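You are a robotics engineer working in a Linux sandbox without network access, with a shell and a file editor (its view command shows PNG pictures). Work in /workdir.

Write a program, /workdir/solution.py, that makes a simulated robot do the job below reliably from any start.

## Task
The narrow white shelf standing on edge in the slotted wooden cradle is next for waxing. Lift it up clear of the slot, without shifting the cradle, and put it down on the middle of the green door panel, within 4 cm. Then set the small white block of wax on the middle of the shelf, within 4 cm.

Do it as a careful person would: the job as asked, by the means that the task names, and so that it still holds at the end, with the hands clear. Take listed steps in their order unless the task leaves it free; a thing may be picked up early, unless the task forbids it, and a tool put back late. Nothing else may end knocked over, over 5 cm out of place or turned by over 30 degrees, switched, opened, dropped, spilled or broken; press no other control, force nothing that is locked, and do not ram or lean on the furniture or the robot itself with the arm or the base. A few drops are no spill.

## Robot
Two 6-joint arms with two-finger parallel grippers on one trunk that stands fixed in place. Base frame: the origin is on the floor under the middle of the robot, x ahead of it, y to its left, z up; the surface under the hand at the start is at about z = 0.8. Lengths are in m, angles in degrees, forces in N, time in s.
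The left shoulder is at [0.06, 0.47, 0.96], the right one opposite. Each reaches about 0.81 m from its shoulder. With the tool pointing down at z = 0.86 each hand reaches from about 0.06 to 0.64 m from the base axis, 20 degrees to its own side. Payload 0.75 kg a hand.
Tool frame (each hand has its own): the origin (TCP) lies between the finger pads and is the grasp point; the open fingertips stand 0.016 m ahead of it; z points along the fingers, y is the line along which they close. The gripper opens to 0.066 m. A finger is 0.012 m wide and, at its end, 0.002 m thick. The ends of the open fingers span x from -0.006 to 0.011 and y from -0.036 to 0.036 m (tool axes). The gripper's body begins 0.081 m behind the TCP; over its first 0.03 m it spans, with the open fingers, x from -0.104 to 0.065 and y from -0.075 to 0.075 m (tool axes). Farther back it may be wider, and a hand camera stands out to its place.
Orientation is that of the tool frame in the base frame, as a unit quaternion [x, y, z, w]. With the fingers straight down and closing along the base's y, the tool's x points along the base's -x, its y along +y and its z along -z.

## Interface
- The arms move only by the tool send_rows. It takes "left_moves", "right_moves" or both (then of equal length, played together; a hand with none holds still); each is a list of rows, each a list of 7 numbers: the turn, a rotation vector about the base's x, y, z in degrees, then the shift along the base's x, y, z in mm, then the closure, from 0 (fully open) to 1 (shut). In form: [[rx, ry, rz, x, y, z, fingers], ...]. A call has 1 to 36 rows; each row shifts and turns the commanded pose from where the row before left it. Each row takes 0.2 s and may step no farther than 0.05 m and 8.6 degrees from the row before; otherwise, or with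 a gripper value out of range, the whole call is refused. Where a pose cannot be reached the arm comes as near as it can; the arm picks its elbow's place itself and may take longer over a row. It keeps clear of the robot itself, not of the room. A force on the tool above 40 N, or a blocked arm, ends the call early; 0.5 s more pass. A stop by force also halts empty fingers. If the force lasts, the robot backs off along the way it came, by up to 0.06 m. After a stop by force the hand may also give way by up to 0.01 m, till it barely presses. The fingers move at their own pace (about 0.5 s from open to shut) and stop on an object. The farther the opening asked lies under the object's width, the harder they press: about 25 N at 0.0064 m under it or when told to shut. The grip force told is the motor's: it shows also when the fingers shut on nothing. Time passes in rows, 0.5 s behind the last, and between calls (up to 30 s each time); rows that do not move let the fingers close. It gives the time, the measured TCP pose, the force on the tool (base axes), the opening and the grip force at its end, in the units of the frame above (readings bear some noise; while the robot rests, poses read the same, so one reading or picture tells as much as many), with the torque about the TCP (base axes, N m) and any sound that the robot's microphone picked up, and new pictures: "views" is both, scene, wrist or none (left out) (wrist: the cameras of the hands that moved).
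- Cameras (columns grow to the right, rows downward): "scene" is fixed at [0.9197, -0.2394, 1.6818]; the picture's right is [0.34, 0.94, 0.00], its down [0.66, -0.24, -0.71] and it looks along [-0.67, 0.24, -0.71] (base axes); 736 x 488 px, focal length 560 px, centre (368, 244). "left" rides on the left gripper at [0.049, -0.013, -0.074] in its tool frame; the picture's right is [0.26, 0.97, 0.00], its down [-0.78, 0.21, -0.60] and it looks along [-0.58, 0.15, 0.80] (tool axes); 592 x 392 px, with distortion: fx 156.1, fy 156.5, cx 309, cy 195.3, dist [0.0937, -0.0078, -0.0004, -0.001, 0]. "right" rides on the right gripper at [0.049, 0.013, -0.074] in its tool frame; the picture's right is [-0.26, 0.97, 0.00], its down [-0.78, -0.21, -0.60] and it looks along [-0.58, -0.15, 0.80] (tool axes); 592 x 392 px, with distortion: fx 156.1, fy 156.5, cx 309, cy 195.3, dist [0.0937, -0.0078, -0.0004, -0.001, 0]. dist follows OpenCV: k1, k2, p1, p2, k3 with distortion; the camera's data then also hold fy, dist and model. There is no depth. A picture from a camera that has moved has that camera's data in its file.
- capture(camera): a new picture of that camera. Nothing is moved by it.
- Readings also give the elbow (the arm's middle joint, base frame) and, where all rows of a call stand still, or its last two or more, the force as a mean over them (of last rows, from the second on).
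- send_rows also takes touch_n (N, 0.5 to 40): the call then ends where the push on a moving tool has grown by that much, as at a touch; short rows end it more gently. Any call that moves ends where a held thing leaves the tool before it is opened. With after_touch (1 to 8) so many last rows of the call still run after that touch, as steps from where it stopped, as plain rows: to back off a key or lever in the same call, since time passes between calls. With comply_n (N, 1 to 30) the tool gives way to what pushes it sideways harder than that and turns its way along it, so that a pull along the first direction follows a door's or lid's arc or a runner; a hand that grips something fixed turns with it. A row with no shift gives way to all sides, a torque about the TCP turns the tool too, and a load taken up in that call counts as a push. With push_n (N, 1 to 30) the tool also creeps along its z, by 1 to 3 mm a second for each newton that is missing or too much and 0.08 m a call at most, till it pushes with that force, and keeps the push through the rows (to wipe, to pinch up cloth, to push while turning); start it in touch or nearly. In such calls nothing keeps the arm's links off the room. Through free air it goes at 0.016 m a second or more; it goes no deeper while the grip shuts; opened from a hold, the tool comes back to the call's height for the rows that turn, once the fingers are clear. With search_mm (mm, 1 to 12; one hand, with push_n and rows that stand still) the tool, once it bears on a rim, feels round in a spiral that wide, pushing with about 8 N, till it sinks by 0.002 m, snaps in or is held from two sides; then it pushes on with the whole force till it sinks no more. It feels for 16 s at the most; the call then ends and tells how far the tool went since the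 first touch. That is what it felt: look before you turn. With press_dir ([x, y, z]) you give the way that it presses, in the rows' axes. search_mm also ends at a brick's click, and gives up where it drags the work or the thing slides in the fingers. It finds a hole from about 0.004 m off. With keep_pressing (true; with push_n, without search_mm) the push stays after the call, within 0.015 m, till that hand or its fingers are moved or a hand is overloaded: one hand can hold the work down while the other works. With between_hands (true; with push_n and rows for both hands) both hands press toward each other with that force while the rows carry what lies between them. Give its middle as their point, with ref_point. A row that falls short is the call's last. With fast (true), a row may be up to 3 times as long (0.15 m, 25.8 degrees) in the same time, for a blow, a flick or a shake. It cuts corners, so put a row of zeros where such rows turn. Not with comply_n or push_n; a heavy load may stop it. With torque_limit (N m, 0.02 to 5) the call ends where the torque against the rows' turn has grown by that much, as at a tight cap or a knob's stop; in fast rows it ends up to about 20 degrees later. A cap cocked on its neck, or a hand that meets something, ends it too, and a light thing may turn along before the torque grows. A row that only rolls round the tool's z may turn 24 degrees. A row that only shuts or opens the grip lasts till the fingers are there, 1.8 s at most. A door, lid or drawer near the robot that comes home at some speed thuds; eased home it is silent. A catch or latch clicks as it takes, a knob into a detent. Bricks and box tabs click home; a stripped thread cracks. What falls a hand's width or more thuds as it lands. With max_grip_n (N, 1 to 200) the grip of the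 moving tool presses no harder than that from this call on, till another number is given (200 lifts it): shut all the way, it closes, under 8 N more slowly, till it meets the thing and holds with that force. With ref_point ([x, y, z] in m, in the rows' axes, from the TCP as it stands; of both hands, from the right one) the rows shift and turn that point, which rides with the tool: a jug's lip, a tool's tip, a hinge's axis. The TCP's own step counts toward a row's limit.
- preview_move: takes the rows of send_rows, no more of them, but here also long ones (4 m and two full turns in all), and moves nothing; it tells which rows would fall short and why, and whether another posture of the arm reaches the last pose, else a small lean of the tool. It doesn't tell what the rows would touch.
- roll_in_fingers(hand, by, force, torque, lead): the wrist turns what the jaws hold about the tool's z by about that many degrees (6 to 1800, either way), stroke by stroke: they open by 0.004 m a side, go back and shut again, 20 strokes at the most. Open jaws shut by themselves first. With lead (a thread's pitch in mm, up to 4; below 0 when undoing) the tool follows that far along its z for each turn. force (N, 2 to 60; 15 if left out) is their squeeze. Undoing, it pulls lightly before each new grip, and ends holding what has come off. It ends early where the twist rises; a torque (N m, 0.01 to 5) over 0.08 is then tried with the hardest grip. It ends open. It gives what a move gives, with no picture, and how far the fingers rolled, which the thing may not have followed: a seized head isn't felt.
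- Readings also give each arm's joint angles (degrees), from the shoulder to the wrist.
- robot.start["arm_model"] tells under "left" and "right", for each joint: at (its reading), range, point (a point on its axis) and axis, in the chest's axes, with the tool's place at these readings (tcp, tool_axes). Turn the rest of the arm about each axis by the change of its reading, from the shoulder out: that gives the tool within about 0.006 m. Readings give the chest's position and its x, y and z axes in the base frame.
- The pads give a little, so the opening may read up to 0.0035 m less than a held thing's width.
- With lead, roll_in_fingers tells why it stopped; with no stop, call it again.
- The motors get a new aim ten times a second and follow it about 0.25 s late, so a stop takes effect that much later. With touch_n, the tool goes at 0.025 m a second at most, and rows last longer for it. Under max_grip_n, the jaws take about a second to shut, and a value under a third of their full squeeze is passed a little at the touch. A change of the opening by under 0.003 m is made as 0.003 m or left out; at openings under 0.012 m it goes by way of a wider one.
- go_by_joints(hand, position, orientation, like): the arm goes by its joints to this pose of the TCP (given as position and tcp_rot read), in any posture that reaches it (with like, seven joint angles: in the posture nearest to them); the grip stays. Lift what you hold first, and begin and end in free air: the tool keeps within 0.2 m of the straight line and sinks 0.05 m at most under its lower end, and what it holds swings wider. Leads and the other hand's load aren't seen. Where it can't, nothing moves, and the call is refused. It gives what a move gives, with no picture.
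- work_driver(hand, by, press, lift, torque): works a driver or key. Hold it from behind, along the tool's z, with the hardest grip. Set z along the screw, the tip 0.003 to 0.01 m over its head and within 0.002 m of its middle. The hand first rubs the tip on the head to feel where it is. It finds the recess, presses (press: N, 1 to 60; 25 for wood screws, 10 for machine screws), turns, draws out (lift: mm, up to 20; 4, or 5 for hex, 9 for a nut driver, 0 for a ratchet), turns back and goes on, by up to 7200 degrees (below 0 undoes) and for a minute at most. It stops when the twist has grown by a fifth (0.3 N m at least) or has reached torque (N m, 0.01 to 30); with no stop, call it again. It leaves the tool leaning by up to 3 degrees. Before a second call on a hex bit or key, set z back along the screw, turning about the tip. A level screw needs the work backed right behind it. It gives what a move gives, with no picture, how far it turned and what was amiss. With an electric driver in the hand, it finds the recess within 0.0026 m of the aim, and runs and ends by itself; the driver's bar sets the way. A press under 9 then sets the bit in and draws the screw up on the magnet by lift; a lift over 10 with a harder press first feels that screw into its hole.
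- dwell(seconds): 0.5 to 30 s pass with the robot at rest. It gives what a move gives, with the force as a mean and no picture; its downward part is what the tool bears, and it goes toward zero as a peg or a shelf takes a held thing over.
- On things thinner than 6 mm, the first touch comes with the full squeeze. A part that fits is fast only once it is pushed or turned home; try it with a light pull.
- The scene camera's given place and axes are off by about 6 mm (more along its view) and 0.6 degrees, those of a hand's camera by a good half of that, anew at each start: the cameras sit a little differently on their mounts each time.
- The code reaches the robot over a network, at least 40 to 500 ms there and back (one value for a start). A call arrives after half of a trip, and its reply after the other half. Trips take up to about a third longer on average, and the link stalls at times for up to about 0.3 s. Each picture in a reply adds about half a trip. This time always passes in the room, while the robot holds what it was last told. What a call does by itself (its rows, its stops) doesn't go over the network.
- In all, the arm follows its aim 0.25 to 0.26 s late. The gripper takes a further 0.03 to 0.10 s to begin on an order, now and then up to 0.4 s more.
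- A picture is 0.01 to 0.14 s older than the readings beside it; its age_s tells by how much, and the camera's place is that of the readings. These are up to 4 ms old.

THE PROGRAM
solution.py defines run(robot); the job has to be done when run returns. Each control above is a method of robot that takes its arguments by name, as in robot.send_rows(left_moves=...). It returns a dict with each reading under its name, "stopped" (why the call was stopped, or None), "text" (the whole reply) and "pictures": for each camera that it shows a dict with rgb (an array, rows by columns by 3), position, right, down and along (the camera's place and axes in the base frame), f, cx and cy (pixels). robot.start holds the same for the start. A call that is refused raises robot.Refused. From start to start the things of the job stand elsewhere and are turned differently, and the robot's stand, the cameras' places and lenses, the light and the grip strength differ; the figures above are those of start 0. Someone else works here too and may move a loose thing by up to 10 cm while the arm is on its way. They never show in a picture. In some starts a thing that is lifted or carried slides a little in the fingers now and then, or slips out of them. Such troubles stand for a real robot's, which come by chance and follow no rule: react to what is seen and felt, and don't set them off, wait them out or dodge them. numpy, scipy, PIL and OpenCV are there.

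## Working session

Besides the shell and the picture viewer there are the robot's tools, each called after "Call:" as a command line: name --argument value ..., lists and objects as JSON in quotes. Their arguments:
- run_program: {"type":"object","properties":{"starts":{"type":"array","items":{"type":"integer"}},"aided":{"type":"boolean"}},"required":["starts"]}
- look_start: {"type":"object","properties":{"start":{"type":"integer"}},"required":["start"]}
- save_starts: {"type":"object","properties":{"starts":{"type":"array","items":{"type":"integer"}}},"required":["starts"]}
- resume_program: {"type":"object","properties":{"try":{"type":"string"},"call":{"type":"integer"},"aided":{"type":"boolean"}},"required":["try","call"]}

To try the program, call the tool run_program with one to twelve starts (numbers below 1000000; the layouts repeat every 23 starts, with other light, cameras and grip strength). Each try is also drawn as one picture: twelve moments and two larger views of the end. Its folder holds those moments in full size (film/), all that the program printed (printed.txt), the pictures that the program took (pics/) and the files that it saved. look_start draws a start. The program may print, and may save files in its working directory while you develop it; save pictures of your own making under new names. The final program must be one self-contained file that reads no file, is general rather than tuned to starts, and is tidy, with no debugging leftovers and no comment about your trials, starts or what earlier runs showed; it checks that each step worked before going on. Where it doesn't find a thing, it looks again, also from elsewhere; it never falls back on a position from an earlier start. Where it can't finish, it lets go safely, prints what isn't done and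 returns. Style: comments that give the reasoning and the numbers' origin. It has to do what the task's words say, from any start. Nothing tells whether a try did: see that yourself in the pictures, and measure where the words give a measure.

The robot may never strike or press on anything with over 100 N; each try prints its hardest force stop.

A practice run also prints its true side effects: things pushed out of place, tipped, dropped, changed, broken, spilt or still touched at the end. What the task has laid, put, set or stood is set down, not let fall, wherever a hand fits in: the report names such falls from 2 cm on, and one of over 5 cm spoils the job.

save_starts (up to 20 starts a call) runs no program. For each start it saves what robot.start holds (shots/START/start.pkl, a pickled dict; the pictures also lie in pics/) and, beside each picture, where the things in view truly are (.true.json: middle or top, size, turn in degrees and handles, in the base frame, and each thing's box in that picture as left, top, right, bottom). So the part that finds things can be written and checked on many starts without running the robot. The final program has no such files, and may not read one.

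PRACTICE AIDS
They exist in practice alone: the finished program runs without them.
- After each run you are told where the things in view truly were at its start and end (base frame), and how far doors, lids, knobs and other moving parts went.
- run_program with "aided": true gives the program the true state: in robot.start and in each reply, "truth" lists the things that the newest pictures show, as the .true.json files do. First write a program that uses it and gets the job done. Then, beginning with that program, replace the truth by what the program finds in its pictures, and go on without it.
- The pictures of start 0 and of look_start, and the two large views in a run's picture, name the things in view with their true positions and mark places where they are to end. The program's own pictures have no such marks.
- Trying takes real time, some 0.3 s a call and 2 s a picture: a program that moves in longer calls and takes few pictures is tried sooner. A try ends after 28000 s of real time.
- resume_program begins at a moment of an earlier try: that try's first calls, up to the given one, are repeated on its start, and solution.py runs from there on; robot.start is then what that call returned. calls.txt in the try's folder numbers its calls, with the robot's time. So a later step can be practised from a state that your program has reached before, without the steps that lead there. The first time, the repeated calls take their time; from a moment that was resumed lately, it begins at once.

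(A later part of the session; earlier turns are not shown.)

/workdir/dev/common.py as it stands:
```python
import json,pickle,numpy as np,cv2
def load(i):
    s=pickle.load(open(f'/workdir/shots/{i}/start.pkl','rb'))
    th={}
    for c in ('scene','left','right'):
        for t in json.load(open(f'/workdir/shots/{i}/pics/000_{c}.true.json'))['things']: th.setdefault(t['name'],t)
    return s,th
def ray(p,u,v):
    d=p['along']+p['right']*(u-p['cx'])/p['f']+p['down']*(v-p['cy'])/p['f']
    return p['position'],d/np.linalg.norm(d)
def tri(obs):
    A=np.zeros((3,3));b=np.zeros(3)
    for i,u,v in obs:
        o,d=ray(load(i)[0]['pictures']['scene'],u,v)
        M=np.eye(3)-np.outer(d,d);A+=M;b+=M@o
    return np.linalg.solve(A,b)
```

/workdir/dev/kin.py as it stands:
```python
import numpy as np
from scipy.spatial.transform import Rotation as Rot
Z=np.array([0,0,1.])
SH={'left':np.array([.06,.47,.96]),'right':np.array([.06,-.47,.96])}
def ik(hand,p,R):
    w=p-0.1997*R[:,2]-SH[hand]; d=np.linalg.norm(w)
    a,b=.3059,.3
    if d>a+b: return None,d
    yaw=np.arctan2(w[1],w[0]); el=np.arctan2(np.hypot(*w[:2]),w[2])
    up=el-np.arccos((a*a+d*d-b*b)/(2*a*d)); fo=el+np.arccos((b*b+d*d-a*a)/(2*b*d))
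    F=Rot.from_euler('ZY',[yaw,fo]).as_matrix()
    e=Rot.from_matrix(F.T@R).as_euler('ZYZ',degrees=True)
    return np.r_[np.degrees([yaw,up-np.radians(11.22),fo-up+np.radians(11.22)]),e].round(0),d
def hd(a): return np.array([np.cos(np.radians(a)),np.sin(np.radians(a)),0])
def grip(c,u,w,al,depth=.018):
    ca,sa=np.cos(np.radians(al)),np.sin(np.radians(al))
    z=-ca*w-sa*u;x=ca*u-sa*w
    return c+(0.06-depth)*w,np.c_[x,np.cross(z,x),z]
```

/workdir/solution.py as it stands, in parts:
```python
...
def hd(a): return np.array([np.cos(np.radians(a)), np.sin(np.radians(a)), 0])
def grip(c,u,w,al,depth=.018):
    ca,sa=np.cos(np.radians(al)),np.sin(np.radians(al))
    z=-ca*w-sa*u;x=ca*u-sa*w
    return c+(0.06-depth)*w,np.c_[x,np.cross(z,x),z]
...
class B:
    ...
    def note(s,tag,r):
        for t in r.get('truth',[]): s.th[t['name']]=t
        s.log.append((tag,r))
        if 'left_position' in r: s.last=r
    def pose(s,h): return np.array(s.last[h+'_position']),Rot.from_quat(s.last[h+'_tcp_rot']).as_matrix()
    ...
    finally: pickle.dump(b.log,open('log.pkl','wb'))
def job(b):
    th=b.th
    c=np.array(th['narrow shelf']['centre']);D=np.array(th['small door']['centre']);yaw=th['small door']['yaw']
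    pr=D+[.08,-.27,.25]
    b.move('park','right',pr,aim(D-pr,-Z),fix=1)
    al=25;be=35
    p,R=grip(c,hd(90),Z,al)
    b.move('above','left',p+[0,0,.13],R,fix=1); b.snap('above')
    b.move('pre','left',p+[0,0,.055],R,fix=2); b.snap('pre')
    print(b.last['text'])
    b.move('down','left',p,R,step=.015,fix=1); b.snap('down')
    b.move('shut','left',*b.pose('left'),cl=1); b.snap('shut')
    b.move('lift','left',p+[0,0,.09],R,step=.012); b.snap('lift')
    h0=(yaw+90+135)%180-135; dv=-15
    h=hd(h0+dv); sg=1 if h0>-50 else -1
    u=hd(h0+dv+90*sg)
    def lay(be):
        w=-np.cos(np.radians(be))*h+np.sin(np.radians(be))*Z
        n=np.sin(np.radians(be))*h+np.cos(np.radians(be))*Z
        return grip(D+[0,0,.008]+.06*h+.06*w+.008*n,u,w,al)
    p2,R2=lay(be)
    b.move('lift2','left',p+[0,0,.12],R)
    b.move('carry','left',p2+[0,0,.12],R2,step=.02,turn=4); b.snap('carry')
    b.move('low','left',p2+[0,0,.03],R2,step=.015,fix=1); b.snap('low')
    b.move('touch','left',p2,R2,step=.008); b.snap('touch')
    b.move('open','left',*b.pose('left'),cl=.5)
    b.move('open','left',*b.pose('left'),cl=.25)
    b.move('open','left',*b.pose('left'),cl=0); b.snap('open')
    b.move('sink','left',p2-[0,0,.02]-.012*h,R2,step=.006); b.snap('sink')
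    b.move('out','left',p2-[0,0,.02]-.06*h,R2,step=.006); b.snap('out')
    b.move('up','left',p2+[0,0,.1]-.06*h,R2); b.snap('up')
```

```bash
cd /workdir; ls runs runs/003_start4 runs/003_start4/pics | head -40; cut -c1-330 runs/003_start4/printed.txt | head -40
```

```text
runs:
003_start4

runs/003_start4:
calls.txt
film
film.png
log.pkl
pics
printed.txt
solution.py

runs/003_start4/pics:
000_left.json
000_left.png
000_right.json
000_right.png
000_scene.json
000_scene.png
006_scene.json
006_scene.png
007_left.json
007_left.png
008_right.json
008_right.png
012_scene.json
012_scene.png
013_left.json
013_left.png
014_right.json
014_right.png
017_scene.json
017_scene.png
018_left.json
018_left.png
019_right.json
019_right.png
021_scene.json
021_scene.png
022_left.json
park right t 4.6 err [-2.3  0.2  7.8] [-0.   2.   0.9] F [-15.7, 2.9, -5.7] T [-0.1, -0.14, -0.21] w 0.066 0.0 [-10.0, 11.8, 0.0, 86.8, 43.1, 105.3, -113.8] None
park+ right t 5.5 err [ 3.1 -0.9  1.3] [-0.  -0.   0.4] F [6.5, -1.1, 6.1] T [0.02, 0.22, 0.2] w 0.066 0.0 [-10.3, 11.9, 0.0, 87.7, 43.1, 103.1, -115.8] None
above left t 9.4 err [-1.   2.8 -2.5] [-0.3  0.9  0.5] F [-17.9, 7.2, -8.3] T [0.06, -0.31, 0.16] w 0.066 0.0 [21.1, 18.1, 0.0, 71.6, 24.0, 82.1, -69.9] None
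above+ left t 10.3 err [ 0.1 -1.2 -0.2] [-0.1  0.4 -0.3] F [-18.4, 7.5, -8.0] T [-0.19, -0.21, 0.17] w 0.066 0.0 [21.6, 18.5, 0.0, 70.5, 23.7, 82.4, -70.0] None
    above [('narrow shelf', [0.478, 0.22, 0.878], -90.0, 0), ('edging cradle', [0.478, 0.22, 0.83], -90.0, 0), ('small door', [0.343, -0.13, 0.808], -90.0, 0), ('wax block', [0.343, 0.192, 0.812], 33.0, 0)]
pre left t 12.3 err [ 1.  -0.7  6.9] [-0.2 -0.7 -0. ] F [3.8, -1.6, 6.5] T [0.24, 0.22, -0.13] w 0.066 0.1 [21.7, 19.2, 0.0, 82.5, 24.6, 69.7, -75.5] None
pre+ left t 13.2 err [-0.2  0.2 -0.6] [-0.  -0.3  0.1] F [4.5, -0.1, 7.0] T [0.1, 0.35, -0.07] w 0.066 0.1 [21.7, 19.5, 0.0, 83.5, 24.7, 68.9, -75.7] None
pre++ left t 14.1 err [-2.   0.  -5.2] [ 0.3  0.7 -0.4] F [-13.3, 3.4, -2.6] T [0.04, -0.32, 0.13] w 0.066 0.0 [21.7, 20.0, 0.0, 83.5, 24.9, 69.4, -76.0] None
    pre [('narrow shelf', [0.478, 0.22, 0.878], -90.0, 0), ('edging cradle', [0.478, 0.22, 0.83], -90.0, 0), ('small door', [0.343, -0.13, 0.808], -90.0, 0), ('wax block', [0.343, 0.192, 0.812], 33.0, 0)]
t: 14.1
left_position: [0.476, 0.22, 0.9698]
left_tcp_rot: [0.692, 0.689, -0.156, 0.147]
left_contact_force: [-13.3, 3.4, -2.6]
left_wrist_torque: [0.04, -0.32, 0.13]
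left_width: 0.066
left_grip_force: 0.0
left_joint angles: [21.7, 20.0, 0.0, 83.5, 24.9, 69.4, -76.0]
left_elbow: [0.207, 0.4109, 1.222]
right_position: [0.4255, -0.4011, 1.0575]
right_tcp_rot: [0.732, -0.544, -0.33, -0.244]
right_contact_force: [2.1, -0.6, 2.9]
right_wrist_torque: [0.01, 0.17, 0.13]
right_width: 0.066
right_grip_force: 0.1
right_joint angles: [-10.3, 11.9, 0.0, 88.0, 43.1, 102.9, -115.9]
right_elbow: [0.178, -0.4922, 1.2408]
left joints allow a turn about the tool's z of: [100.0, -250.0]
chest position: [-0.0, 0.0, 0.9599]
chest axes: [[1.0, 0.0, 0.0], [0.0, 1.0, 0.0], [0.0, 0.0, 1.0]]
down left t 16.5 err [ 1.7 -1.3  5.8] [-0.2 -0.2 -0.1] F [2.6, -1.4, 6.1] T [0.17, 0.25, -0.17] w 0.066 0.0 [21.7, 22.7, 0.0, 88.2, 26.4, 61.9, -79.6] None
down+ left t 17.4 err [-0.2 -0.1 -0.1] [-0.1 -0.1 -0.2] F [3.5, -1.9, 5.3] T [0.19, 0.28, -0.17] w 0.066 0.1 [21.6, 22.8, 0.0, 89.3, 26.7, 60.9, -80.4] None
    down [('narrow shelf', [0.478, 0.22, 0.878], -90.0, 0), ('edging cradle', [0.478, 0.22, 0.83], -90.0, 0), ('small door', [0.343, -0.13, 0.808], -90.0, 0), ('wax block', [0.343, 0.192, 0.812], 33.0, 0)]
shut left t 19.4 err [ 0.7  0.4 -1.6] [-0.1  0.1  1. ] F [0.7, -0.9, 5.4] T [0.15, -0.21, 0.26] w 0.0164 24.0 [21.6, 22.8, 0.0, 89.6, 26.9, 60.3, -79.6] None
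    shut [('narrow shelf', [0.476, 0.22, 0.878], -90.0, 2), ('edging cradle', [0.478, 0.22, 0.83], -90.0, 0), ('small door', [0.343, -0.13, 0.808], -90.0, 0), ('wax block', [0.343, 0.192, 0.812], 33.0, 0)]
lift left t 22.6 err [ -1.8   1.9 -28.8] [ 1.3  3.2 -0.5] F [-1.1, 1.5, -13.8] T [-0.25, -0.26, 0.11] w 0.0158 24.0 [21.5, 21.2, 0.0, 79.3, 24.0, 74.9, -73.8] None
    lift [('narrow shelf', [0.475, 0.224, 0.941], -94.0, 1), ('edging cradle', [0.472, 0.221, 0.83], -93.0, 0), ('small door', [0.343, -0.13, 0.808], -90.0, 0), ('wax block', [0.343, 0.192, 0.812], 33.0, 0)]
lift2 left t 24.6 err [ 3.1 -1.2 -0.4] [ 0.4 -0.1 -0.2] F [0.2, 0.5, -12.8] T [-0.18, -0.19, 0.09] w 0.0158 23.6 [21.8, 18.9, 0.0, 71.8, 23.1, 80.6, -70.6] None
carry left t 29.2 err [-1.1  4.1 11.3] [-0.5 -1.8 -1. ] F [-4.2, 20.7, -4.2] T [-0.23, 0.3, -0.28] w 0.0158 24.4 [73.2, 29.5, 0.0, 75.9, -56.2, 29.4, -7.5] None
    carry [('narrow shelf', [0.339, -0.142, 0.999], -113.0, 61), ('edging cradle', [0.472, 0.221, 0.83], -93.0, 0), ('small door', [0.343, -0.13, 0.808], -90.0, 0), ('wax block', [0.343, 0.192, 0.812], 33.0, 0)]
low left t 32.2 err [ 0.  -2.9  9. ] [-0.7 -0.5 -0.1] F [0.4, -3.8, 2.6] T [0.11, 0.14, 0.33] w 0.0158 23.7 [73.3, 38.0, 0.0, 79.6, -76.3, 25.0, 16.9] None
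```

View /workdir/runs/003_start4/film.png

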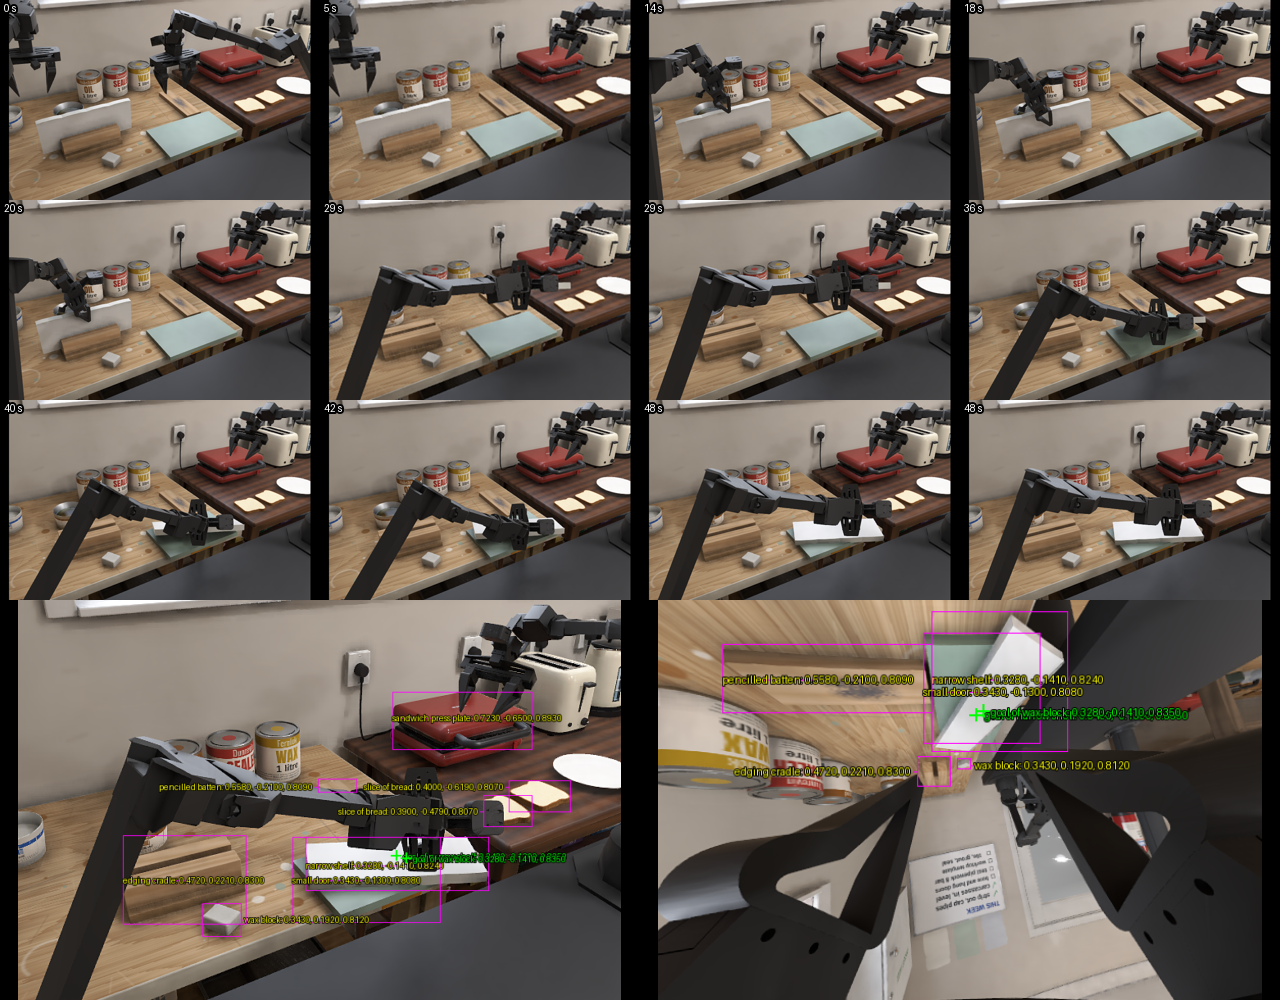

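```bash
cd /workdir/dev; cat >> common.py <<'E'
def logpics(run):
    log=pickle.load(open(f'/workdir/runs/{run}/log.pkl','rb'))
    out=[];th={}
    for tag,r in log:
        for t in r.get('truth',[]): th[t['name']]=t
        for c,p in r.get('pictures',{}).items(): out.append((tag,c,p,dict(th),r))
    return out
def montage(ims,path,cols=3,labels=None):
    h=max(i.shape[0] for i in ims);w=max(i.shape[1] for i in ims)
    M=np.zeros((h*((len(ims)+cols-1)//cols),w*cols,3),np.uint8)
    for k,i in enumerate(ims):
        i=np.ascontiguousarray(i).copy()
        if i.ndim==2: i=np.dstack([i]*3)
        if labels: cv2.putText(i,str(labels[k]),(4,16),0,.55,(255,0,0),2)
        M[k//cols*h:k//cols*h+i.shape[0],k%cols*w:k%cols*w+i.shape[1]]=i
    cv2.imwrite(path,M[...,::-1])
E
python - <<'E'
from common import *
L=logpics('003_start4')
sel=[(t,c,p) for t,c,p,_,_ in L if (c=='left' and t in('above','pre','down','lift','low','sink')) or (c=='right' and t in('low','open','up'))]
montage([p['rgb'] for t,c,p in sel],'/tmp/a.png',3,[t+' '+c for t,c,p in sel])
print([ (k) for k in L[4][4].keys()])
E
```

```text
['stopped', 'text', 't', 'left_position', 'left_tcp_rot', 'left_contact_force', 'left_wrist_torque', 'left_width', 'left_grip_force', 'left_joint angles', 'left_elbow', 'right_position', 'right_tcp_rot', 'right_contact_force', 'right_wrist_torque', 'right_width', 'right_grip_force', 'right_joint angles', 'right_elbow', 'chest position', 'chest axes', 'truth', 'pictures', 'arm_model']
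```

View /tmp/a.png

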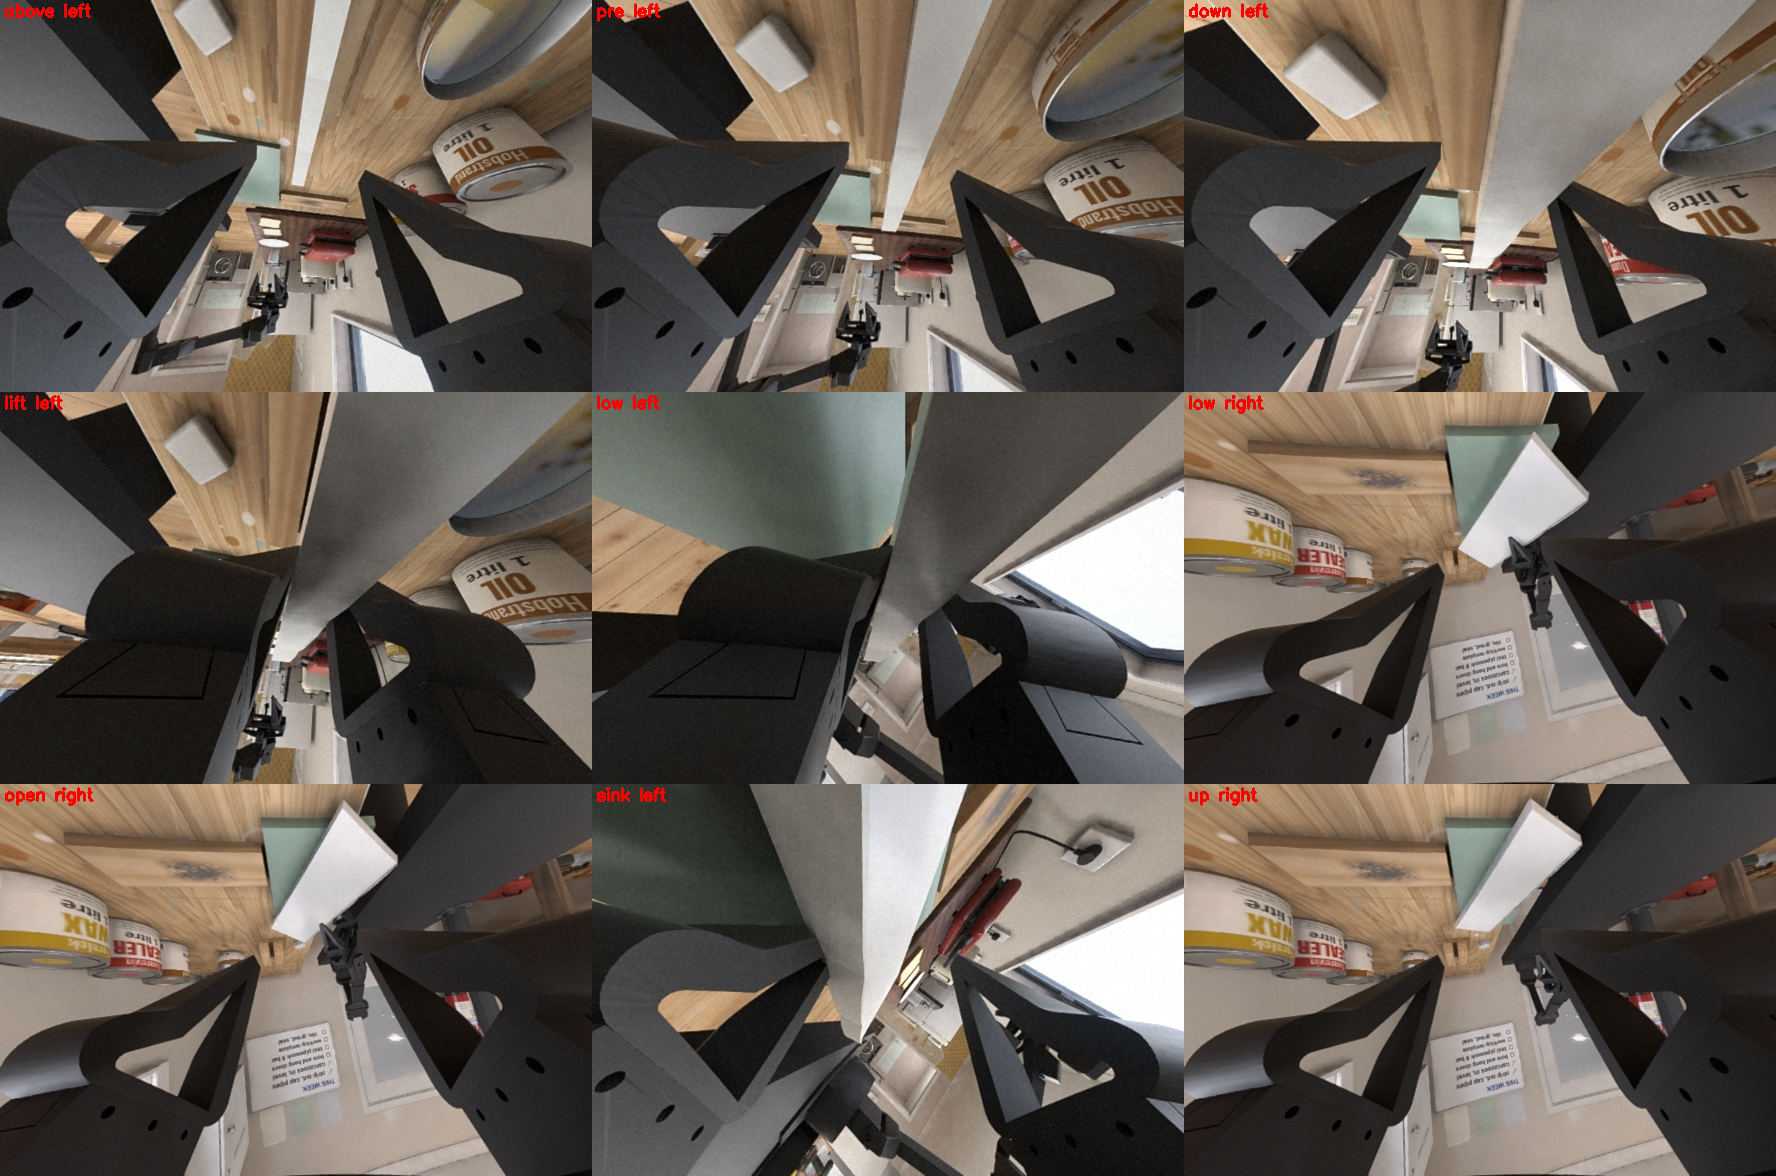

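```bash
cd /workdir; cp solution.py dev/exp1.py; python - <<'E'
s=open('dev/exp1.py').read()
s=s[:s.index('def job(b):')]+'''def job(b):
    th=b.th; r=b.r
    c=np.array(th['narrow shelf']['centre']);D=np.array(th['small door']['centre'])
    print(r.send_rows(left_moves=[[0,0,0,0,0,0,0]])['text'])
    P,Rc=b.pose('left'); rec=[]
    def go(tag,p,R,step=.02):
        nonlocal P,Rc
        rv=Rot.from_matrix(R@Rc.T).as_rotvec(degrees=True); d=p-P
        n=int(max(1,np.ceil(np.linalg.norm(d)/step),np.ceil(np.linalg.norm(rv)/5)))
        o=r.send_rows(left_moves=[[float(x) for x in (*(rv/n),*(d*1000/n),0)]]*n); b.note(tag,o); P,Rc=p,R
        rec.append((tag,P,Rc,o))
    p,R=grip(c,hd(90),Z,25)
    go('a',p+[0,0,.16],R); go('0',P,Rc); go('0',P,Rc)
    for k in range(8): go('dn',P+[0,0,-.005],Rc)
    go('dn',P+[0,0,-.05],Rc)
    go('0',P,Rc); go('0',P,Rc)
    for k in range(14): go('up',P+[0,0,.003],Rc)
    go('0',P,Rc)
    for k in range(6): go('x+',P+[.002,0,0],Rc)
    for k in range(8): go('x-',P+[-.002,0,0],Rc)
    for k in range(6): go('rz+',P,Rot.from_rotvec([0,0,1],degrees=True).as_matrix()@Rc)
    for k in range(8): go('rz-',P,Rot.from_rotvec([0,0,-1],degrees=True).as_matrix()@Rc)
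    for k in range(4):
        go('dn',P+[0,0,-.04],Rc,.005);go('up',P+[0,0,.04],Rc,.005)
    pickle.dump(rec,open('rec.pkl','wb'))
'''
open('solution.py','w').write(s)
E
```

```text
(no output)
```

Call:
run_program --starts '[4,1]' --aided true

```text
start 4: the program ran to its end; ended at 76 s after 66 calls; force stops 0; side effects: none; picture: runs/004_start4/film.png
truly, at the start (base frame, m): narrow shelf middle [0.478, 0.22, 0.878], turned -90.0 degrees; small door middle [0.343, -0.13, 0.808], turned -90.0 degrees; wax block middle [0.343, 0.192, 0.812], turned 33.0 degrees; edging cradle middle [0.478, 0.22, 0.83], turned -90.0 degrees; pot of worktop oil middle [0.648, 0.25, 0.833], turned -90.0 degrees; pencilled batten middle [0.558, -0.21, 0.809], turned -180.0 degrees
truly, at the end (base frame, m): narrow shelf middle [0.478, 0.22, 0.878], turned -90.0 degrees; small door middle [0.343, -0.13, 0.808], turned -90.0 degrees; wax block middle [0.343, 0.192, 0.812], turned 33.0 degrees; edging cradle middle [0.478, 0.22, 0.83], turned -90.0 degrees; pot of worktop oil middle [0.648, 0.25, 0.833], turned -90.0 degrees; tin of oil middle [0.808, 0.115, 0.862], turned -110.0 degrees; paint pot middle [0.73, 0.47, 0.833], turned -90.0 degrees; pencilled batten middle [0.558, -0.21, 0.809], turned -180.0 degrees; tin of sealer middle [0.808, -0.01, 0.862], turned -69.0 degrees
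t: 0.8
left_position: [0.3778, 0.3684, 1.0993]
left_tcp_rot: [0.001, 1.0, 0.002, -0.005]
left_contact_force: [-0.1, -0.5, 0.4]
left_mean force: [-0.08, -0.6, 0.5]
left_wrist_torque: [0.14, 0.09, 0.05]
left_width: 0.066
left_grip_force: 0.1
left_joint angles: [17.8, -4.1, 0.0, 87.3, 0.0, 97.5, 17.7]
left_elbow: [0.0962, 0.458, 1.2641]
right_position: [0.29, -0.0133, 1.0547]
right_tcp_rot: [0.0, 1.0, -0.007, -0.003]
right_contact_force: [0.1, -1.2, -0.5]
right_mean force: [-0.31, -0.29, -0.27]
right_wrist_torque: [-0.04, 0.02, -0.01]
right_width: 0.066
right_grip_force: 0.0
right_joint angles: [63.3, 37.1, 0.0, 35.2, 0.0, 108.6, 63.2]
right_elbow: [0.1631, -0.266, 1.163]
left joints allow a turn about the tool's z of: [190.0, -150.0]
chest position: [-0.0, 0.0, 0.9599]
chest axes: [[1.0, 0.0, 0.0], [0.0, 1.0, 0.0], [0.0, 0.0, 1.0]]

start 1: the program ran to its end; ended at 84 s after 66 calls; force stops 0; side effects: none; picture: runs/004_start1/film.png
truly, at the start (base frame, m): narrow shelf middle [0.53, 0.18, 0.878], turned -90.0 degrees; small door middle [0.395, -0.17, 0.808], turned -90.0 degrees; wax block middle [0.366, 0.064, 0.812], turned -94.0 degrees; edging cradle middle [0.53, 0.18, 0.83], turned -90.0 degrees
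truly, at the end (base frame, m): narrow shelf middle [0.53, 0.18, 0.878], turned -90.0 degrees; small door middle [0.395, -0.17, 0.808], turned -90.0 degrees; wax block middle [0.366, 0.064, 0.812], turned -94.0 degrees; edging cradle middle [0.53, 0.18, 0.83], turned -90.0 degrees; pot of worktop oil middle [0.7, 0.21, 0.833], turned -90.0 degrees; tin of oil middle [0.86, 0.075, 0.862], turned -110.0 degrees; paint pot middle [0.73, 0.47, 0.833], turned -90.0 degrees; tin of sealer middle [0.86, -0.05, 0.862], turned -69.0 degrees
t: 0.9
left_position: [0.299, 0.1894, 1.1004]
left_tcp_rot: [0.001, 1.0, 0.004, -0.003]
left_contact_force: [3.4, -2.4, 4.2]
left_mean force: [2.97, -2.57, 3.71]
left_wrist_torque: [0.18, 0.26, -0.04]
left_width: 0.066
left_grip_force: 0.0
left_joint angles: [49.5, 2.7, 0.0, 79.0, 0.1, 98.9, 49.5]
left_elbow: [0.1079, 0.414, 1.257]
right_position: [0.2857, -0.0491, 1.0551]
right_tcp_rot: [-0.001, 1.0, -0.004, -0.003]
right_contact_force: [3.0, 4.3, 2.7]
right_mean force: [5.28, 9.85, 6.66]
right_wrist_torque: [-0.08, 0.17, 0.05]
right_width: 0.066
right_grip_force: 0.2
right_joint angles: [61.8, 25.8, 0.0, 54.5, 0.0, 100.3, 61.7]
right_elbow: [0.1469, -0.3078, 1.2041]
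left joints allow a turn about the tool's z of: [220.0, -120.0]
chest position: [-0.0, -0.0001, 0.96]
chest axes: [[1.0, 0.0, 0.0], [0.0, 1.0, 0.0], [0.0, 0.0, 1.0]]
```

```bash
cd /workdir/dev; cp ../solution.py exp2.py; cat >> kin.py <<'E'
def ikx(hand,p,R):
    w=p-0.1997*R[:,2]-SH[hand]; d=np.linalg.norm(w)
    a,b=.3059,.3
    yaw=np.arctan2(w[1],w[0]); el=np.arctan2(np.hypot(*w[:2]),w[2])
    up=el-np.arccos((a*a+d*d-b*b)/(2*a*d)); fo=el+np.arccos((b*b+d*d-a*a)/(2*b*d))
    F=Rot.from_euler('ZY',[yaw,fo]).as_matrix()
    e=Rot.from_matrix(F.T@R).as_euler('ZYZ',degrees=True)
    return np.r_[np.degrees([yaw,up-np.radians(11.22),fo-up+np.radians(11.22)]),e]
def jac(hand,q):
    q=np.radians(q); up=q[1]+np.radians(11.22); fo=q[1]+q[2]
    R0=Rot.from_euler('Z',q[0]).as_matrix(); y=R0[:,1]
    el=SH[hand]+.3059*Rot.from_euler('ZY',[q[0],up]).as_matrix()[:,2]
    F=Rot.from_euler('ZY',[q[0],fo]).as_matrix(); w=el+.3*F[:,2]
    F5=F@Rot.from_euler('Z',q[3]).as_matrix(); R=F@Rot.from_euler('ZYZ',q[3:]).as_matrix(); p=w+.1997*R[:,2]
    ax=[Z,y,y,F[:,2],F5[:,1],R[:,2]]; pt=[SH[hand],SH[hand],el,w,w,w]
    return np.array([np.r_[np.cross(a,p-o),a] for a,o in zip(ax,pt)]).T,p,R
E
python - <<'E'
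from common import *; from kin import *
np.set_printoptions(suppress=True,precision=2,linewidth=200,floatmode='fixed',sign=' ')
for run in('004_start4',):
  rec=pickle.load(open(f'../runs/{run}/rec.pkl','rb'))
  for tag,P,R,o in rec:
    p=np.array(o['left_position']);Rm=Rot.from_quat(o['left_tcp_rot']).as_matrix()
    qc=ikx('left',P,R);qm=ikx('left',p,Rm)
    J,_,_=jac('left',qm); tau=J.T@np.r_[o['left_contact_force'],o['left_wrist_torque']]
    print(f'{tag:4}',((p-P)*1000).round(1),'dq',qm-qc,'tau',tau.round(1))
E
```

```text
a    [-0.60  4.10 -2.10] dq [ 0.69  0.03  0.43 -0.66  0.54 -0.18] tau [-1.20  2.40  6.20  0.90  4.10 -0.00]
0    [-0.20  3.70 -1.80] dq [ 0.72  0.23  0.10 -0.80  0.76  0.01] tau [-1.30  1.70  5.90  0.80  4.10 -0.00]
0    [-0.10  3.60 -1.60] dq [ 0.71  0.27  0.01 -0.80  0.81 -0.02] tau [-1.40  1.70  5.30  0.70  3.70 -0.00]
dn   [ 1.00  3.10  2.10] dq [ 0.71  0.43 -0.91 -0.83  1.25  0.16] tau [ 0.60 -2.50 -2.80 -0.20 -0.90 -0.00]
dn   [ 1.10  2.60  1.70] dq [ 0.64  0.52 -1.00 -0.75  1.28 -0.07] tau [ 1.00 -2.30 -2.90 -0.20 -1.10 -0.00]
dn   [ 1.50  2.30  1.50] dq [ 0.61  0.71 -1.25 -0.72  1.46 -0.05] tau [ 0.70 -2.40 -3.20 -0.30 -1.30 -0.00]
dn   [ 1.40  2.40  1.60] dq [ 0.62  0.67 -1.21 -0.71  1.46 -0.03] tau [ 0.70 -2.90 -3.40 -0.40 -1.10 -0.00]
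dn   [ 1.40  2.40  0.10] dq [ 0.65  0.67 -0.91 -0.79  1.24  0.04] tau [ 0.50 -2.50 -3.20 -0.40 -1.20 -0.00]
dn   [ 1.10  2.40 -0.90] dq [ 0.65  0.79 -0.92 -0.80  1.39  0.04] tau [ 0.70 -2.10 -2.80 -0.20 -1.10  0.00]
dn   [ 0.90  2.40 -1.60] dq [ 0.65  0.76 -0.73 -0.82  1.27  0.20] tau [ 1.10 -1.80 -3.40 -0.20 -1.70 -0.00]
dn   [ 1.20  2.20 -0.30] dq [ 0.59  0.78 -1.05 -0.67  1.45 -0.05] tau [ 1.30 -1.80 -3.20 -0.10 -1.60 -0.00]
dn   [-0.20  2.60  4.30] dq [ 0.63 -0.03 -0.62 -0.76  1.37  0.30] tau [ 0.60 -2.50 -2.40 -0.30 -0.50 -0.00]
0    [-0.70  2.50  3.00] dq [ 0.57 -0.03 -0.39 -0.72  1.20  0.15] tau [ 0.70 -2.80 -2.60 -0.20 -0.50  0.00]
0    [-0.80  2.50  2.60] dq [ 0.60  0.02 -0.37 -0.82  1.22  0.30] tau [ 0.40 -2.20 -2.20 -0.20 -0.40  0.00]
up   [-1.20  2.60 -0.60] dq [ 0.59  0.12  0.08 -0.85  0.83  0.58] tau [-0.20  0.00  2.10  0.40  1.30  0.00]
up   [-2.30  2.80 -3.50] dq [ 0.57  0.17  0.55 -0.90  0.60  0.73] tau [-1.50  1.80  5.80  0.70  3.40  0.10]
up   [-2.40  2.30 -3.80] dq [ 0.52  0.28  0.43 -0.92  0.72  0.56] tau [-1.40  1.70  5.50  0.60  3.20  0.00]
up   [-2.20  2.00 -4.10] dq [ 0.59  0.42  0.33 -1.16  0.83  0.74] tau [-1.60  2.00  5.50  0.50  3.10  0.00]
up   [-2.40  2.20 -5.90] dq [ 0.56  0.54  0.45 -1.05  0.78  0.66] tau [-1.10  2.10  5.20  0.60  2.80 -0.00]
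up   [-1.70  1.60 -5.30] dq [ 0.54  0.61  0.26 -1.10  0.76  0.53] tau [-0.70  2.00  5.10  0.70  2.80  0.00]
up   [-1.70  2.00 -6.70] dq [ 0.57  0.69  0.38 -1.06  0.71  0.68] tau [-1.40  2.60  5.30  0.50  2.70  0.00]
up   [-2.20  1.80 -7.50] dq [ 0.55  0.71  0.51 -1.13  0.69  0.62] tau [-0.40  2.40  4.90  0.80  2.50  0.00]
up   [-2.00  1.70 -7.60] dq [ 0.55  0.74  0.48 -1.13  0.68  0.61] tau [-1.20  2.30  4.50  0.50  2.20  0.00]
up   [-1.70  1.60 -7.90] dq [ 0.57  0.91  0.29 -1.18  0.86  0.59] tau [-0.90  2.40  4.70  0.60  2.30  0.00]
up   [-1.40  1.70 -8.30] dq [ 0.55  0.93  0.30 -1.07  0.79  0.65] tau [-0.60  2.80  5.10  0.70  2.50 -0.00]
up   [-1.50  1.50 -9.10] dq [ 0.55  1.03  0.30 -1.13  0.84  0.65] tau [-1.20  2.70  3.80  0.30  1.50  0.00]
up   [-1.00  1.30 -8.70] dq [ 0.57  1.04  0.24 -1.19  0.77  0.59] tau [-0.80  3.00  5.10  0.70  2.40  0.00]
up   [-0.90  1.30 -7.90] dq [ 0.58  1.06  0.06 -1.19  0.95  0.68] tau [-0.90  2.40  4.80  0.60  2.50 -0.00]
0    [-0.90  1.30 -7.60] dq [ 0.58  1.05  0.00 -1.19  1.00  0.66] tau [-1.00  2.10  3.50  0.30  1.50 -0.00]
x+   [-1.70  0.90 -4.90] dq [ 0.49  0.74 -0.02 -1.16  1.06  0.64] tau [-1.30  2.50  5.50  0.60  3.00  0.00]
x+   [-2.90  0.60 -3.40] dq [ 0.39  0.33  0.33 -1.14  0.82  0.57] tau [-1.90  1.90  5.50  0.40  3.40  0.00]
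x+   [-3.10  0.20 -1.80] dq [ 0.31  0.19  0.22 -1.06  0.86  0.42] tau [-1.40  1.50  5.90  0.60  4.00  0.00]
x+   [-3.00 -0.40 -1.80] dq [ 0.25  0.29  0.08 -1.06  0.91  0.50] tau [-1.70  1.60  5.80  0.50  3.80  0.00]
x+   [-2.60  0.00 -2.20] dq [ 0.31  0.31  0.11 -1.06  0.84  0.41] tau [-1.80  2.30  6.00  0.50  3.70  0.00]
x+   [-3.30 -0.10 -2.30] dq [ 0.26  0.18  0.34 -1.06  0.74  0.40] tau [-2.10  1.70  5.90  0.40  3.90  0.00]
x-   [-1.10 -0.10 -2.20] dq [ 0.36  0.62 -0.36 -1.06  1.02  0.39] tau [-0.70  0.30  1.90  0.00  1.50 -0.00]
x-   [ 0.90  0.00 -2.40] dq [ 0.46  1.02 -0.93 -1.06  1.22  0.42] tau [ 1.00 -2.00 -3.20 -0.40 -1.60  0.00]
x-   [ 1.60  0.50 -5.20] dq [ 0.55  1.32 -0.87 -1.07  1.16  0.52] tau [ 1.60 -2.00 -4.50 -0.40 -2.50  0.00]
x-   [ 2.30  1.00 -8.50] dq [ 0.63  1.68 -0.82 -1.05  1.14  0.52] tau [ 1.80 -1.60 -5.00 -0.50 -3.10  0.10]
x-   [  2.60   1.40 -12.40] dq [ 0.70  2.09 -0.74 -1.08  1.18  0.54] tau [ 2.20 -0.60 -4.90 -0.30 -3.60 -0.00]
x-   [  3.10   1.20 -14.30] dq [ 0.70  2.48 -1.00 -1.04  1.41  0.51] tau [ 2.90 -0.80 -6.10 -0.20 -4.40  0.00]
x-   [  2.50   1.10 -14.00] dq [ 0.66  2.37 -0.86 -1.04  1.38  0.49] tau [ 2.30 -0.70 -5.70 -0.40 -4.10  0.00]
x-   [  2.60   0.80 -13.40] dq [ 0.61  2.29 -0.84 -0.99  1.26  0.45] tau [ 2.20 -0.10 -5.40 -0.30 -4.10  0.00]
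rz+  [  2.20   0.70 -12.90] dq [ 0.53  2.11 -0.69 -0.86  1.12  0.47] tau [ 2.70 -0.60 -5.70 -0.20 -4.20  0.00]
rz+  [  2.40   0.80 -13.90] dq [ 0.61  2.15 -0.53 -1.01  0.96  0.90] tau [ 2.20 -0.70 -5.70 -0.30 -4.10  0.10]
rz+  [  2.50   0.40 -13.80] dq [ 0.55  2.24 -0.71 -0.95  1.08  0.38] tau [ 1.90 -0.80 -5.80 -0.50 -4.00  0.00]
rz+  [  2.30   0.70 -14.20] dq [ 0.54  2.10 -0.45 -0.88  0.85  0.69] tau [ 2.00 -0.80 -5.90 -0.40 -4.10  0.00]
rz+  [  2.30   0.90 -14.20] dq [ 0.64  2.30 -0.73 -1.03  1.28  0.55] tau [ 1.20  0.80 -2.80 -0.10 -2.60  0.00]
rz+  [  2.60   1.40 -13.10] dq [ 0.68  2.14 -0.71 -0.98  1.19  0.75] tau [ 2.20 -0.50 -5.60 -0.20 -4.00  0.00]
rz-  [  2.40   1.30 -13.00] dq [ 0.60  1.90 -0.36 -0.84  0.75  0.16] tau [ 1.60  0.60 -2.80  0.20 -2.60 -0.00]
rz-  [  0.50   1.50 -13.00] dq [ 0.44  1.50  0.18 -0.60  0.53 -0.21] tau [ 0.50  2.60  2.30  0.80  0.40  0.00]
rz-  [ -0.90   1.30 -11.70] dq [ 0.38  1.27  0.30 -0.67  0.68  0.01] tau [-0.70  2.60  4.00  0.70  1.60 -0.00]
rz-  [-1.00  0.80 -9.90] dq [ 0.30  0.98  0.42 -0.65  0.40 -0.05] tau [-1.20  2.60  3.70  0.50  1.40  0.00]
rz-  [-1.70  0.90 -8.20] dq [ 0.22  0.76  0.40 -0.47  0.51 -0.16] tau [-1.40  2.50  4.50  0.60  2.10 -0.00]
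rz-  [-2.10  0.80 -3.40] dq [ 0.28  0.45  0.04 -0.68  0.90 -0.05] tau [-1.20  2.00  5.50  0.70  3.30 -0.10]
rz-  [-2.20  0.90 -3.10] dq [ 0.22  0.17  0.39 -0.55  0.46 -0.02] tau [-1.60  2.30  5.70  0.70  3.30 -0.00]
rz-  [-2.50  1.00 -1.10] dq [ 0.26  0.07  0.19 -0.61  0.73 -0.19] tau [-2.10  1.70  5.50  0.50  3.40  0.00]
dn   [-0.50  1.10  4.10] dq [ 0.39  0.05 -0.73 -0.62  1.32  0.10] tau [-0.30 -2.80 -2.70 -0.60 -0.50  0.00]
up   [-1.00  0.60 -8.90] dq [ 0.39  1.04  0.23 -0.93  0.64  0.30] tau [-0.90  2.80  4.60  0.60  2.10  0.00]
dn   [-0.50  1.40  3.10] dq [ 0.45  0.13 -0.64 -0.69  1.29 -0.03] tau [ 0.70 -2.50 -3.00 -0.30 -0.90 -0.00]
up   [-1.10  0.50 -8.90] dq [ 0.43  1.08  0.21 -1.06  0.71  0.42] tau [-0.70  2.80  4.70  0.70  2.20  0.00]
dn   [-0.60  1.40  2.70] dq [ 0.45  0.16 -0.62 -0.69  1.30  0.22] tau [ 0.40 -2.50 -2.70 -0.40 -0.70 -0.00]
up   [-0.90  0.70 -9.10] dq [ 0.41  1.06  0.25 -0.93  0.62  0.33] tau [-0.70  2.80  4.60  0.70  2.10 -0.00]
dn   [-1.00  1.40  1.80] dq [ 0.41  0.16 -0.46 -0.64  1.20  0.06] tau [ 0.60 -2.70 -3.30 -0.40 -1.00  0.00]
up   [-0.60  0.70 -9.20] dq [ 0.42  1.12  0.17 -0.93  0.64  0.34] tau [-1.30  2.40  4.30  0.40  2.10  0.00]
```

```bash
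cd /workdir/dev; cat > col.py <<'E'
from common import *
from scipy.spatial.transform import Rotation as Rot
np.set_printoptions(suppress=True,precision=2,linewidth=220,floatmode='fixed',sign=' ')
def proj(p,X):
    d=X-p['position']; z=d@p['along']; x=d@p['right']/z; y=d@p['down']/z
    if 'dist' in p:
        k=p['dist']; r=x*x+y*y; s=1+k[0]*r+k[1]*r*r
        x,y=x*s+2*k[2]*x*y+k[3]*(r+2*x*x),y*s+k[2]*(r+2*y*y)+2*k[3]*x*y
    return np.stack([p['cx']+p['f']*x,p['cy']+p.get('fy',p['f'])*y],-1)
def corners(t):
    R=Rot.from_euler('z',t['yaw'],degrees=True).as_matrix()
    S=np.array([[a,b,c] for a in(-.5,.5) for b in(-.5,.5) for c in(-.5,.5)])*t['size']
    return S@R.T+t['centre']
def mask(p,X,er):
    m=np.zeros(p['rgb'].shape[:2],np.uint8); cv2.fillConvexPoly(m,cv2.convexHull(proj(p,X).astype(np.int32)),1)
    return cv2.erode(m,np.ones((er,er)))>0
if __name__=='__main__':
  for i in range(0,40):
    s,th=load(i);p=s['pictures']['scene']; I=np.log(cv2.GaussianBlur(p['rgb'].astype(np.float32),(0,0),1)+8)
    F=np.dstack([I.mean(2),I[...,0]-I[...,2],I[...,1]-(I[...,0]+I[...,2])/2])
    sh=dict(th['narrow shelf']); sh['size']=[.3,.016,.06]; sh['centre']=np.array(sh['centre'])+[0,0,.03]
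    tb={'centre':[sh['centre'][0]-.1,sh['centre'][1]+.3,.8],'size':[.1,.15,0],'yaw':0}
    o=f'{i:2}'
    for n,t,er in(('sh',sh,7),('wax',th['wax block'],13),('door',th['small door'],21),('tab',tb,3)):
        m=mask(p,corners(t),er)
        o+=f' {n} {np.median(F[m],0)}' if m.any() else ' --'
    print(o)
E
python col.py
```

```text
 0 sh [ 5.02  0.03  0.01] wax [ 5.18  0.02  0.01] door [ 4.95 -0.08  0.10] tab [ 4.81  0.40  0.04]
 1 sh [ 5.37  0.09  0.01] wax [ 5.21  0.07  0.00] door [ 5.19 -0.01  0.07] tab [ 4.81  0.49  0.04]
 2 sh [ 5.19  0.21 -0.01] wax [ 5.20  0.16 -0.00] door [ 5.28  0.05  0.07] tab [ 4.36  0.22 -0.01]
 3 sh [ 5.43  0.13 -0.00] wax [ 5.46  0.14 -0.00] door [ 5.25  0.03  0.08] tab [ 4.92  0.54  0.02]
 4 sh [ 5.07  0.12 -0.00] wax [ 4.98  0.13  0.00] door [ 5.29 -0.04  0.05] tab [ 4.82  0.51  0.03]
 5 sh [ 5.38  0.01  0.01] wax [ 5.31  0.01  0.01] door [ 5.25 -0.07  0.10] tab [ 4.94  0.44  0.04]
 6 sh [ 5.27  0.03 -0.01] wax [ 5.37  0.01 -0.01] door [ 5.17 -0.07  0.08] --
 7 sh [ 5.01  0.10  0.00] wax [ 5.15  0.04  0.00] door [ 5.10 -0.05  0.10] tab [ 4.87  0.45  0.03]
 8 sh [ 5.33 -0.02 -0.00] wax [ 5.31 -0.04 -0.01] door [ 5.19 -0.13  0.07] tab [ 4.90  0.38  0.03]
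 9 sh [ 5.24  0.02  0.02] wax [ 5.09  0.02  0.02] door [ 5.04 -0.07  0.11] tab [ 4.80  0.44  0.05]
10 sh [ 5.13  0.07 -0.00] wax [ 4.85  0.11 -0.00] door [ 5.11 -0.03  0.09] tab [ 4.78  0.48  0.03]
11 sh [ 5.16  0.06  0.00] wax [ 5.18  0.02  0.01] door [ 5.29 -0.10  0.07] tab [ 4.09 -0.04 -0.01]
12 sh [ 5.53  0.02  0.01] wax [ 5.53  0.01  0.01] door [ 5.36 -0.06  0.09] tab [ 5.14  0.43  0.04]
13 sh [ 4.91  0.16 -0.00] wax [ 5.03  0.11 -0.01] door [ 5.37 -0.07  0.04] tab [ 4.74  0.53  0.01]
14 sh [ 5.35 -0.03  0.02] wax [ 5.19 -0.05  0.02] door [ 5.21 -0.13  0.11] tab [ 4.03 -0.07  0.01]
15 sh [ 4.97  0.05  0.01] wax [ 5.11  0.02  0.01] door [ 5.12 -0.08  0.09] tab [ 4.80  0.43  0.04]
16 sh [ 5.33  0.05 -0.02] wax [ 5.05  0.07 -0.02] door [ 5.15 -0.04  0.07] tab [ 4.88  0.47  0.01]
17 sh [ 5.31  0.11  0.03] wax [ 5.41  0.12  0.03] door [ 5.22 -0.01  0.12] tab [ 5.06  0.51  0.07]
18 sh [ 5.55  0.01 -0.00] wax [ 5.34  0.08  0.00] door [ 5.39 -0.03  0.09] tab [ 5.35  0.15  0.01]
19 sh [ 5.28  0.03 -0.00] wax [ 5.17  0.02  0.00] door [ 5.24 -0.09  0.09] tab [ 4.86  0.41  0.02]
20 sh [ 5.37  0.01  0.00] wax [ 5.20  0.01  0.00] door [ 5.13 -0.07  0.09] tab [ 4.86  0.42  0.03]
21 sh [ 5.23 -0.00  0.01] wax [ 5.32 -0.02  0.02] door [ 5.12 -0.09  0.09] tab [ 4.03 -0.02  0.01]
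22 sh [ 5.51  0.03  0.02] wax [ 5.35  0.05  0.02] door [ 5.19 -0.02  0.11] tab [ 5.09  0.50  0.06]
23 sh [ 5.49  0.06  0.00] wax [ 5.40  0.07  0.00] door [ 5.20 -0.01  0.08] --
24 sh [ 5.34  0.04  0.01] wax [ 5.28  0.04  0.01] door [ 5.09 -0.04  0.10] tab [ 4.81  0.48  0.04]
25 sh [ 5.44  0.10 -0.01] wax [ 5.15  0.12 -0.01] door [ 5.16  0.03  0.08] tab [ 4.90  0.54  0.01]
26 sh [ 5.23  0.24 -0.02] wax [ 5.35  0.23 -0.02] door [ 5.31  0.12  0.04] tab [ 3.81  0.27 -0.03]
27 sh [ 4.86  0.20  0.00] wax [ 4.99  0.09 -0.00] door [ 4.98  0.01  0.08] tab [ 4.66  0.54  0.03]
28 sh [ 5.04 -0.01 -0.01] wax [ 4.99  0.01 -0.01] door [ 4.87 -0.06  0.08] tab [ 4.62  0.50  0.02]
29 sh [ 4.83  0.30  0.02] wax [ 5.35  0.01  0.01] door [ 5.17 -0.09  0.09] tab [ 4.95  0.43  0.05]
30 sh [ 5.36  0.11 -0.00] wax [ 5.32  0.09 -0.01] door [ 5.20  0.00  0.09] tab [ 4.84  0.51  0.03]
31 sh [ 4.80  0.20  0.01] wax [ 4.93  0.09  0.02] door [ 5.02 -0.01  0.11] tab [ 4.78  0.27  0.03]
32 sh [ 4.95  0.21  0.01] wax [ 5.17  0.15 -0.00] door [ 4.99  0.04  0.08] tab [ 4.88  0.56  0.04]
33 sh [ 5.18  0.09 -0.00] wax [ 5.08  0.09 -0.00] door [ 5.09 -0.01  0.09] tab [ 4.88  0.48  0.03]
34 sh [ 5.14  0.04  0.01] wax [ 5.14  0.05  0.01] door [ 4.86 -0.03  0.11] tab [ 4.75  0.47  0.05]
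35 sh [ 5.45  0.10  0.02] wax [ 5.31  0.09  0.02] door [ 5.04 -0.02  0.11] tab [ 4.84  0.51  0.05]
36 sh [ 5.21  0.06 -0.01] wax [ 5.22  0.06  0.00] door [ 5.10 -0.02  0.09] tab [ 5.14  0.16  0.01]
37 sh [ 5.17 -0.05 -0.02] wax [ 4.97 -0.01 -0.01] door [ 5.15 -0.07  0.08] tab [ 5.12 -0.02 -0.00]
38 sh [ 5.09  0.09 -0.01] wax [ 5.08  0.08 -0.01] door [ 5.05 -0.02  0.08] tab [ 4.80  0.49  0.02]
39 sh [ 5.39 -0.11 -0.00] wax [ 5.33 -0.07 -0.00] door [ 5.23 -0.19  0.09] tab [ 4.92  0.33  0.03]
```

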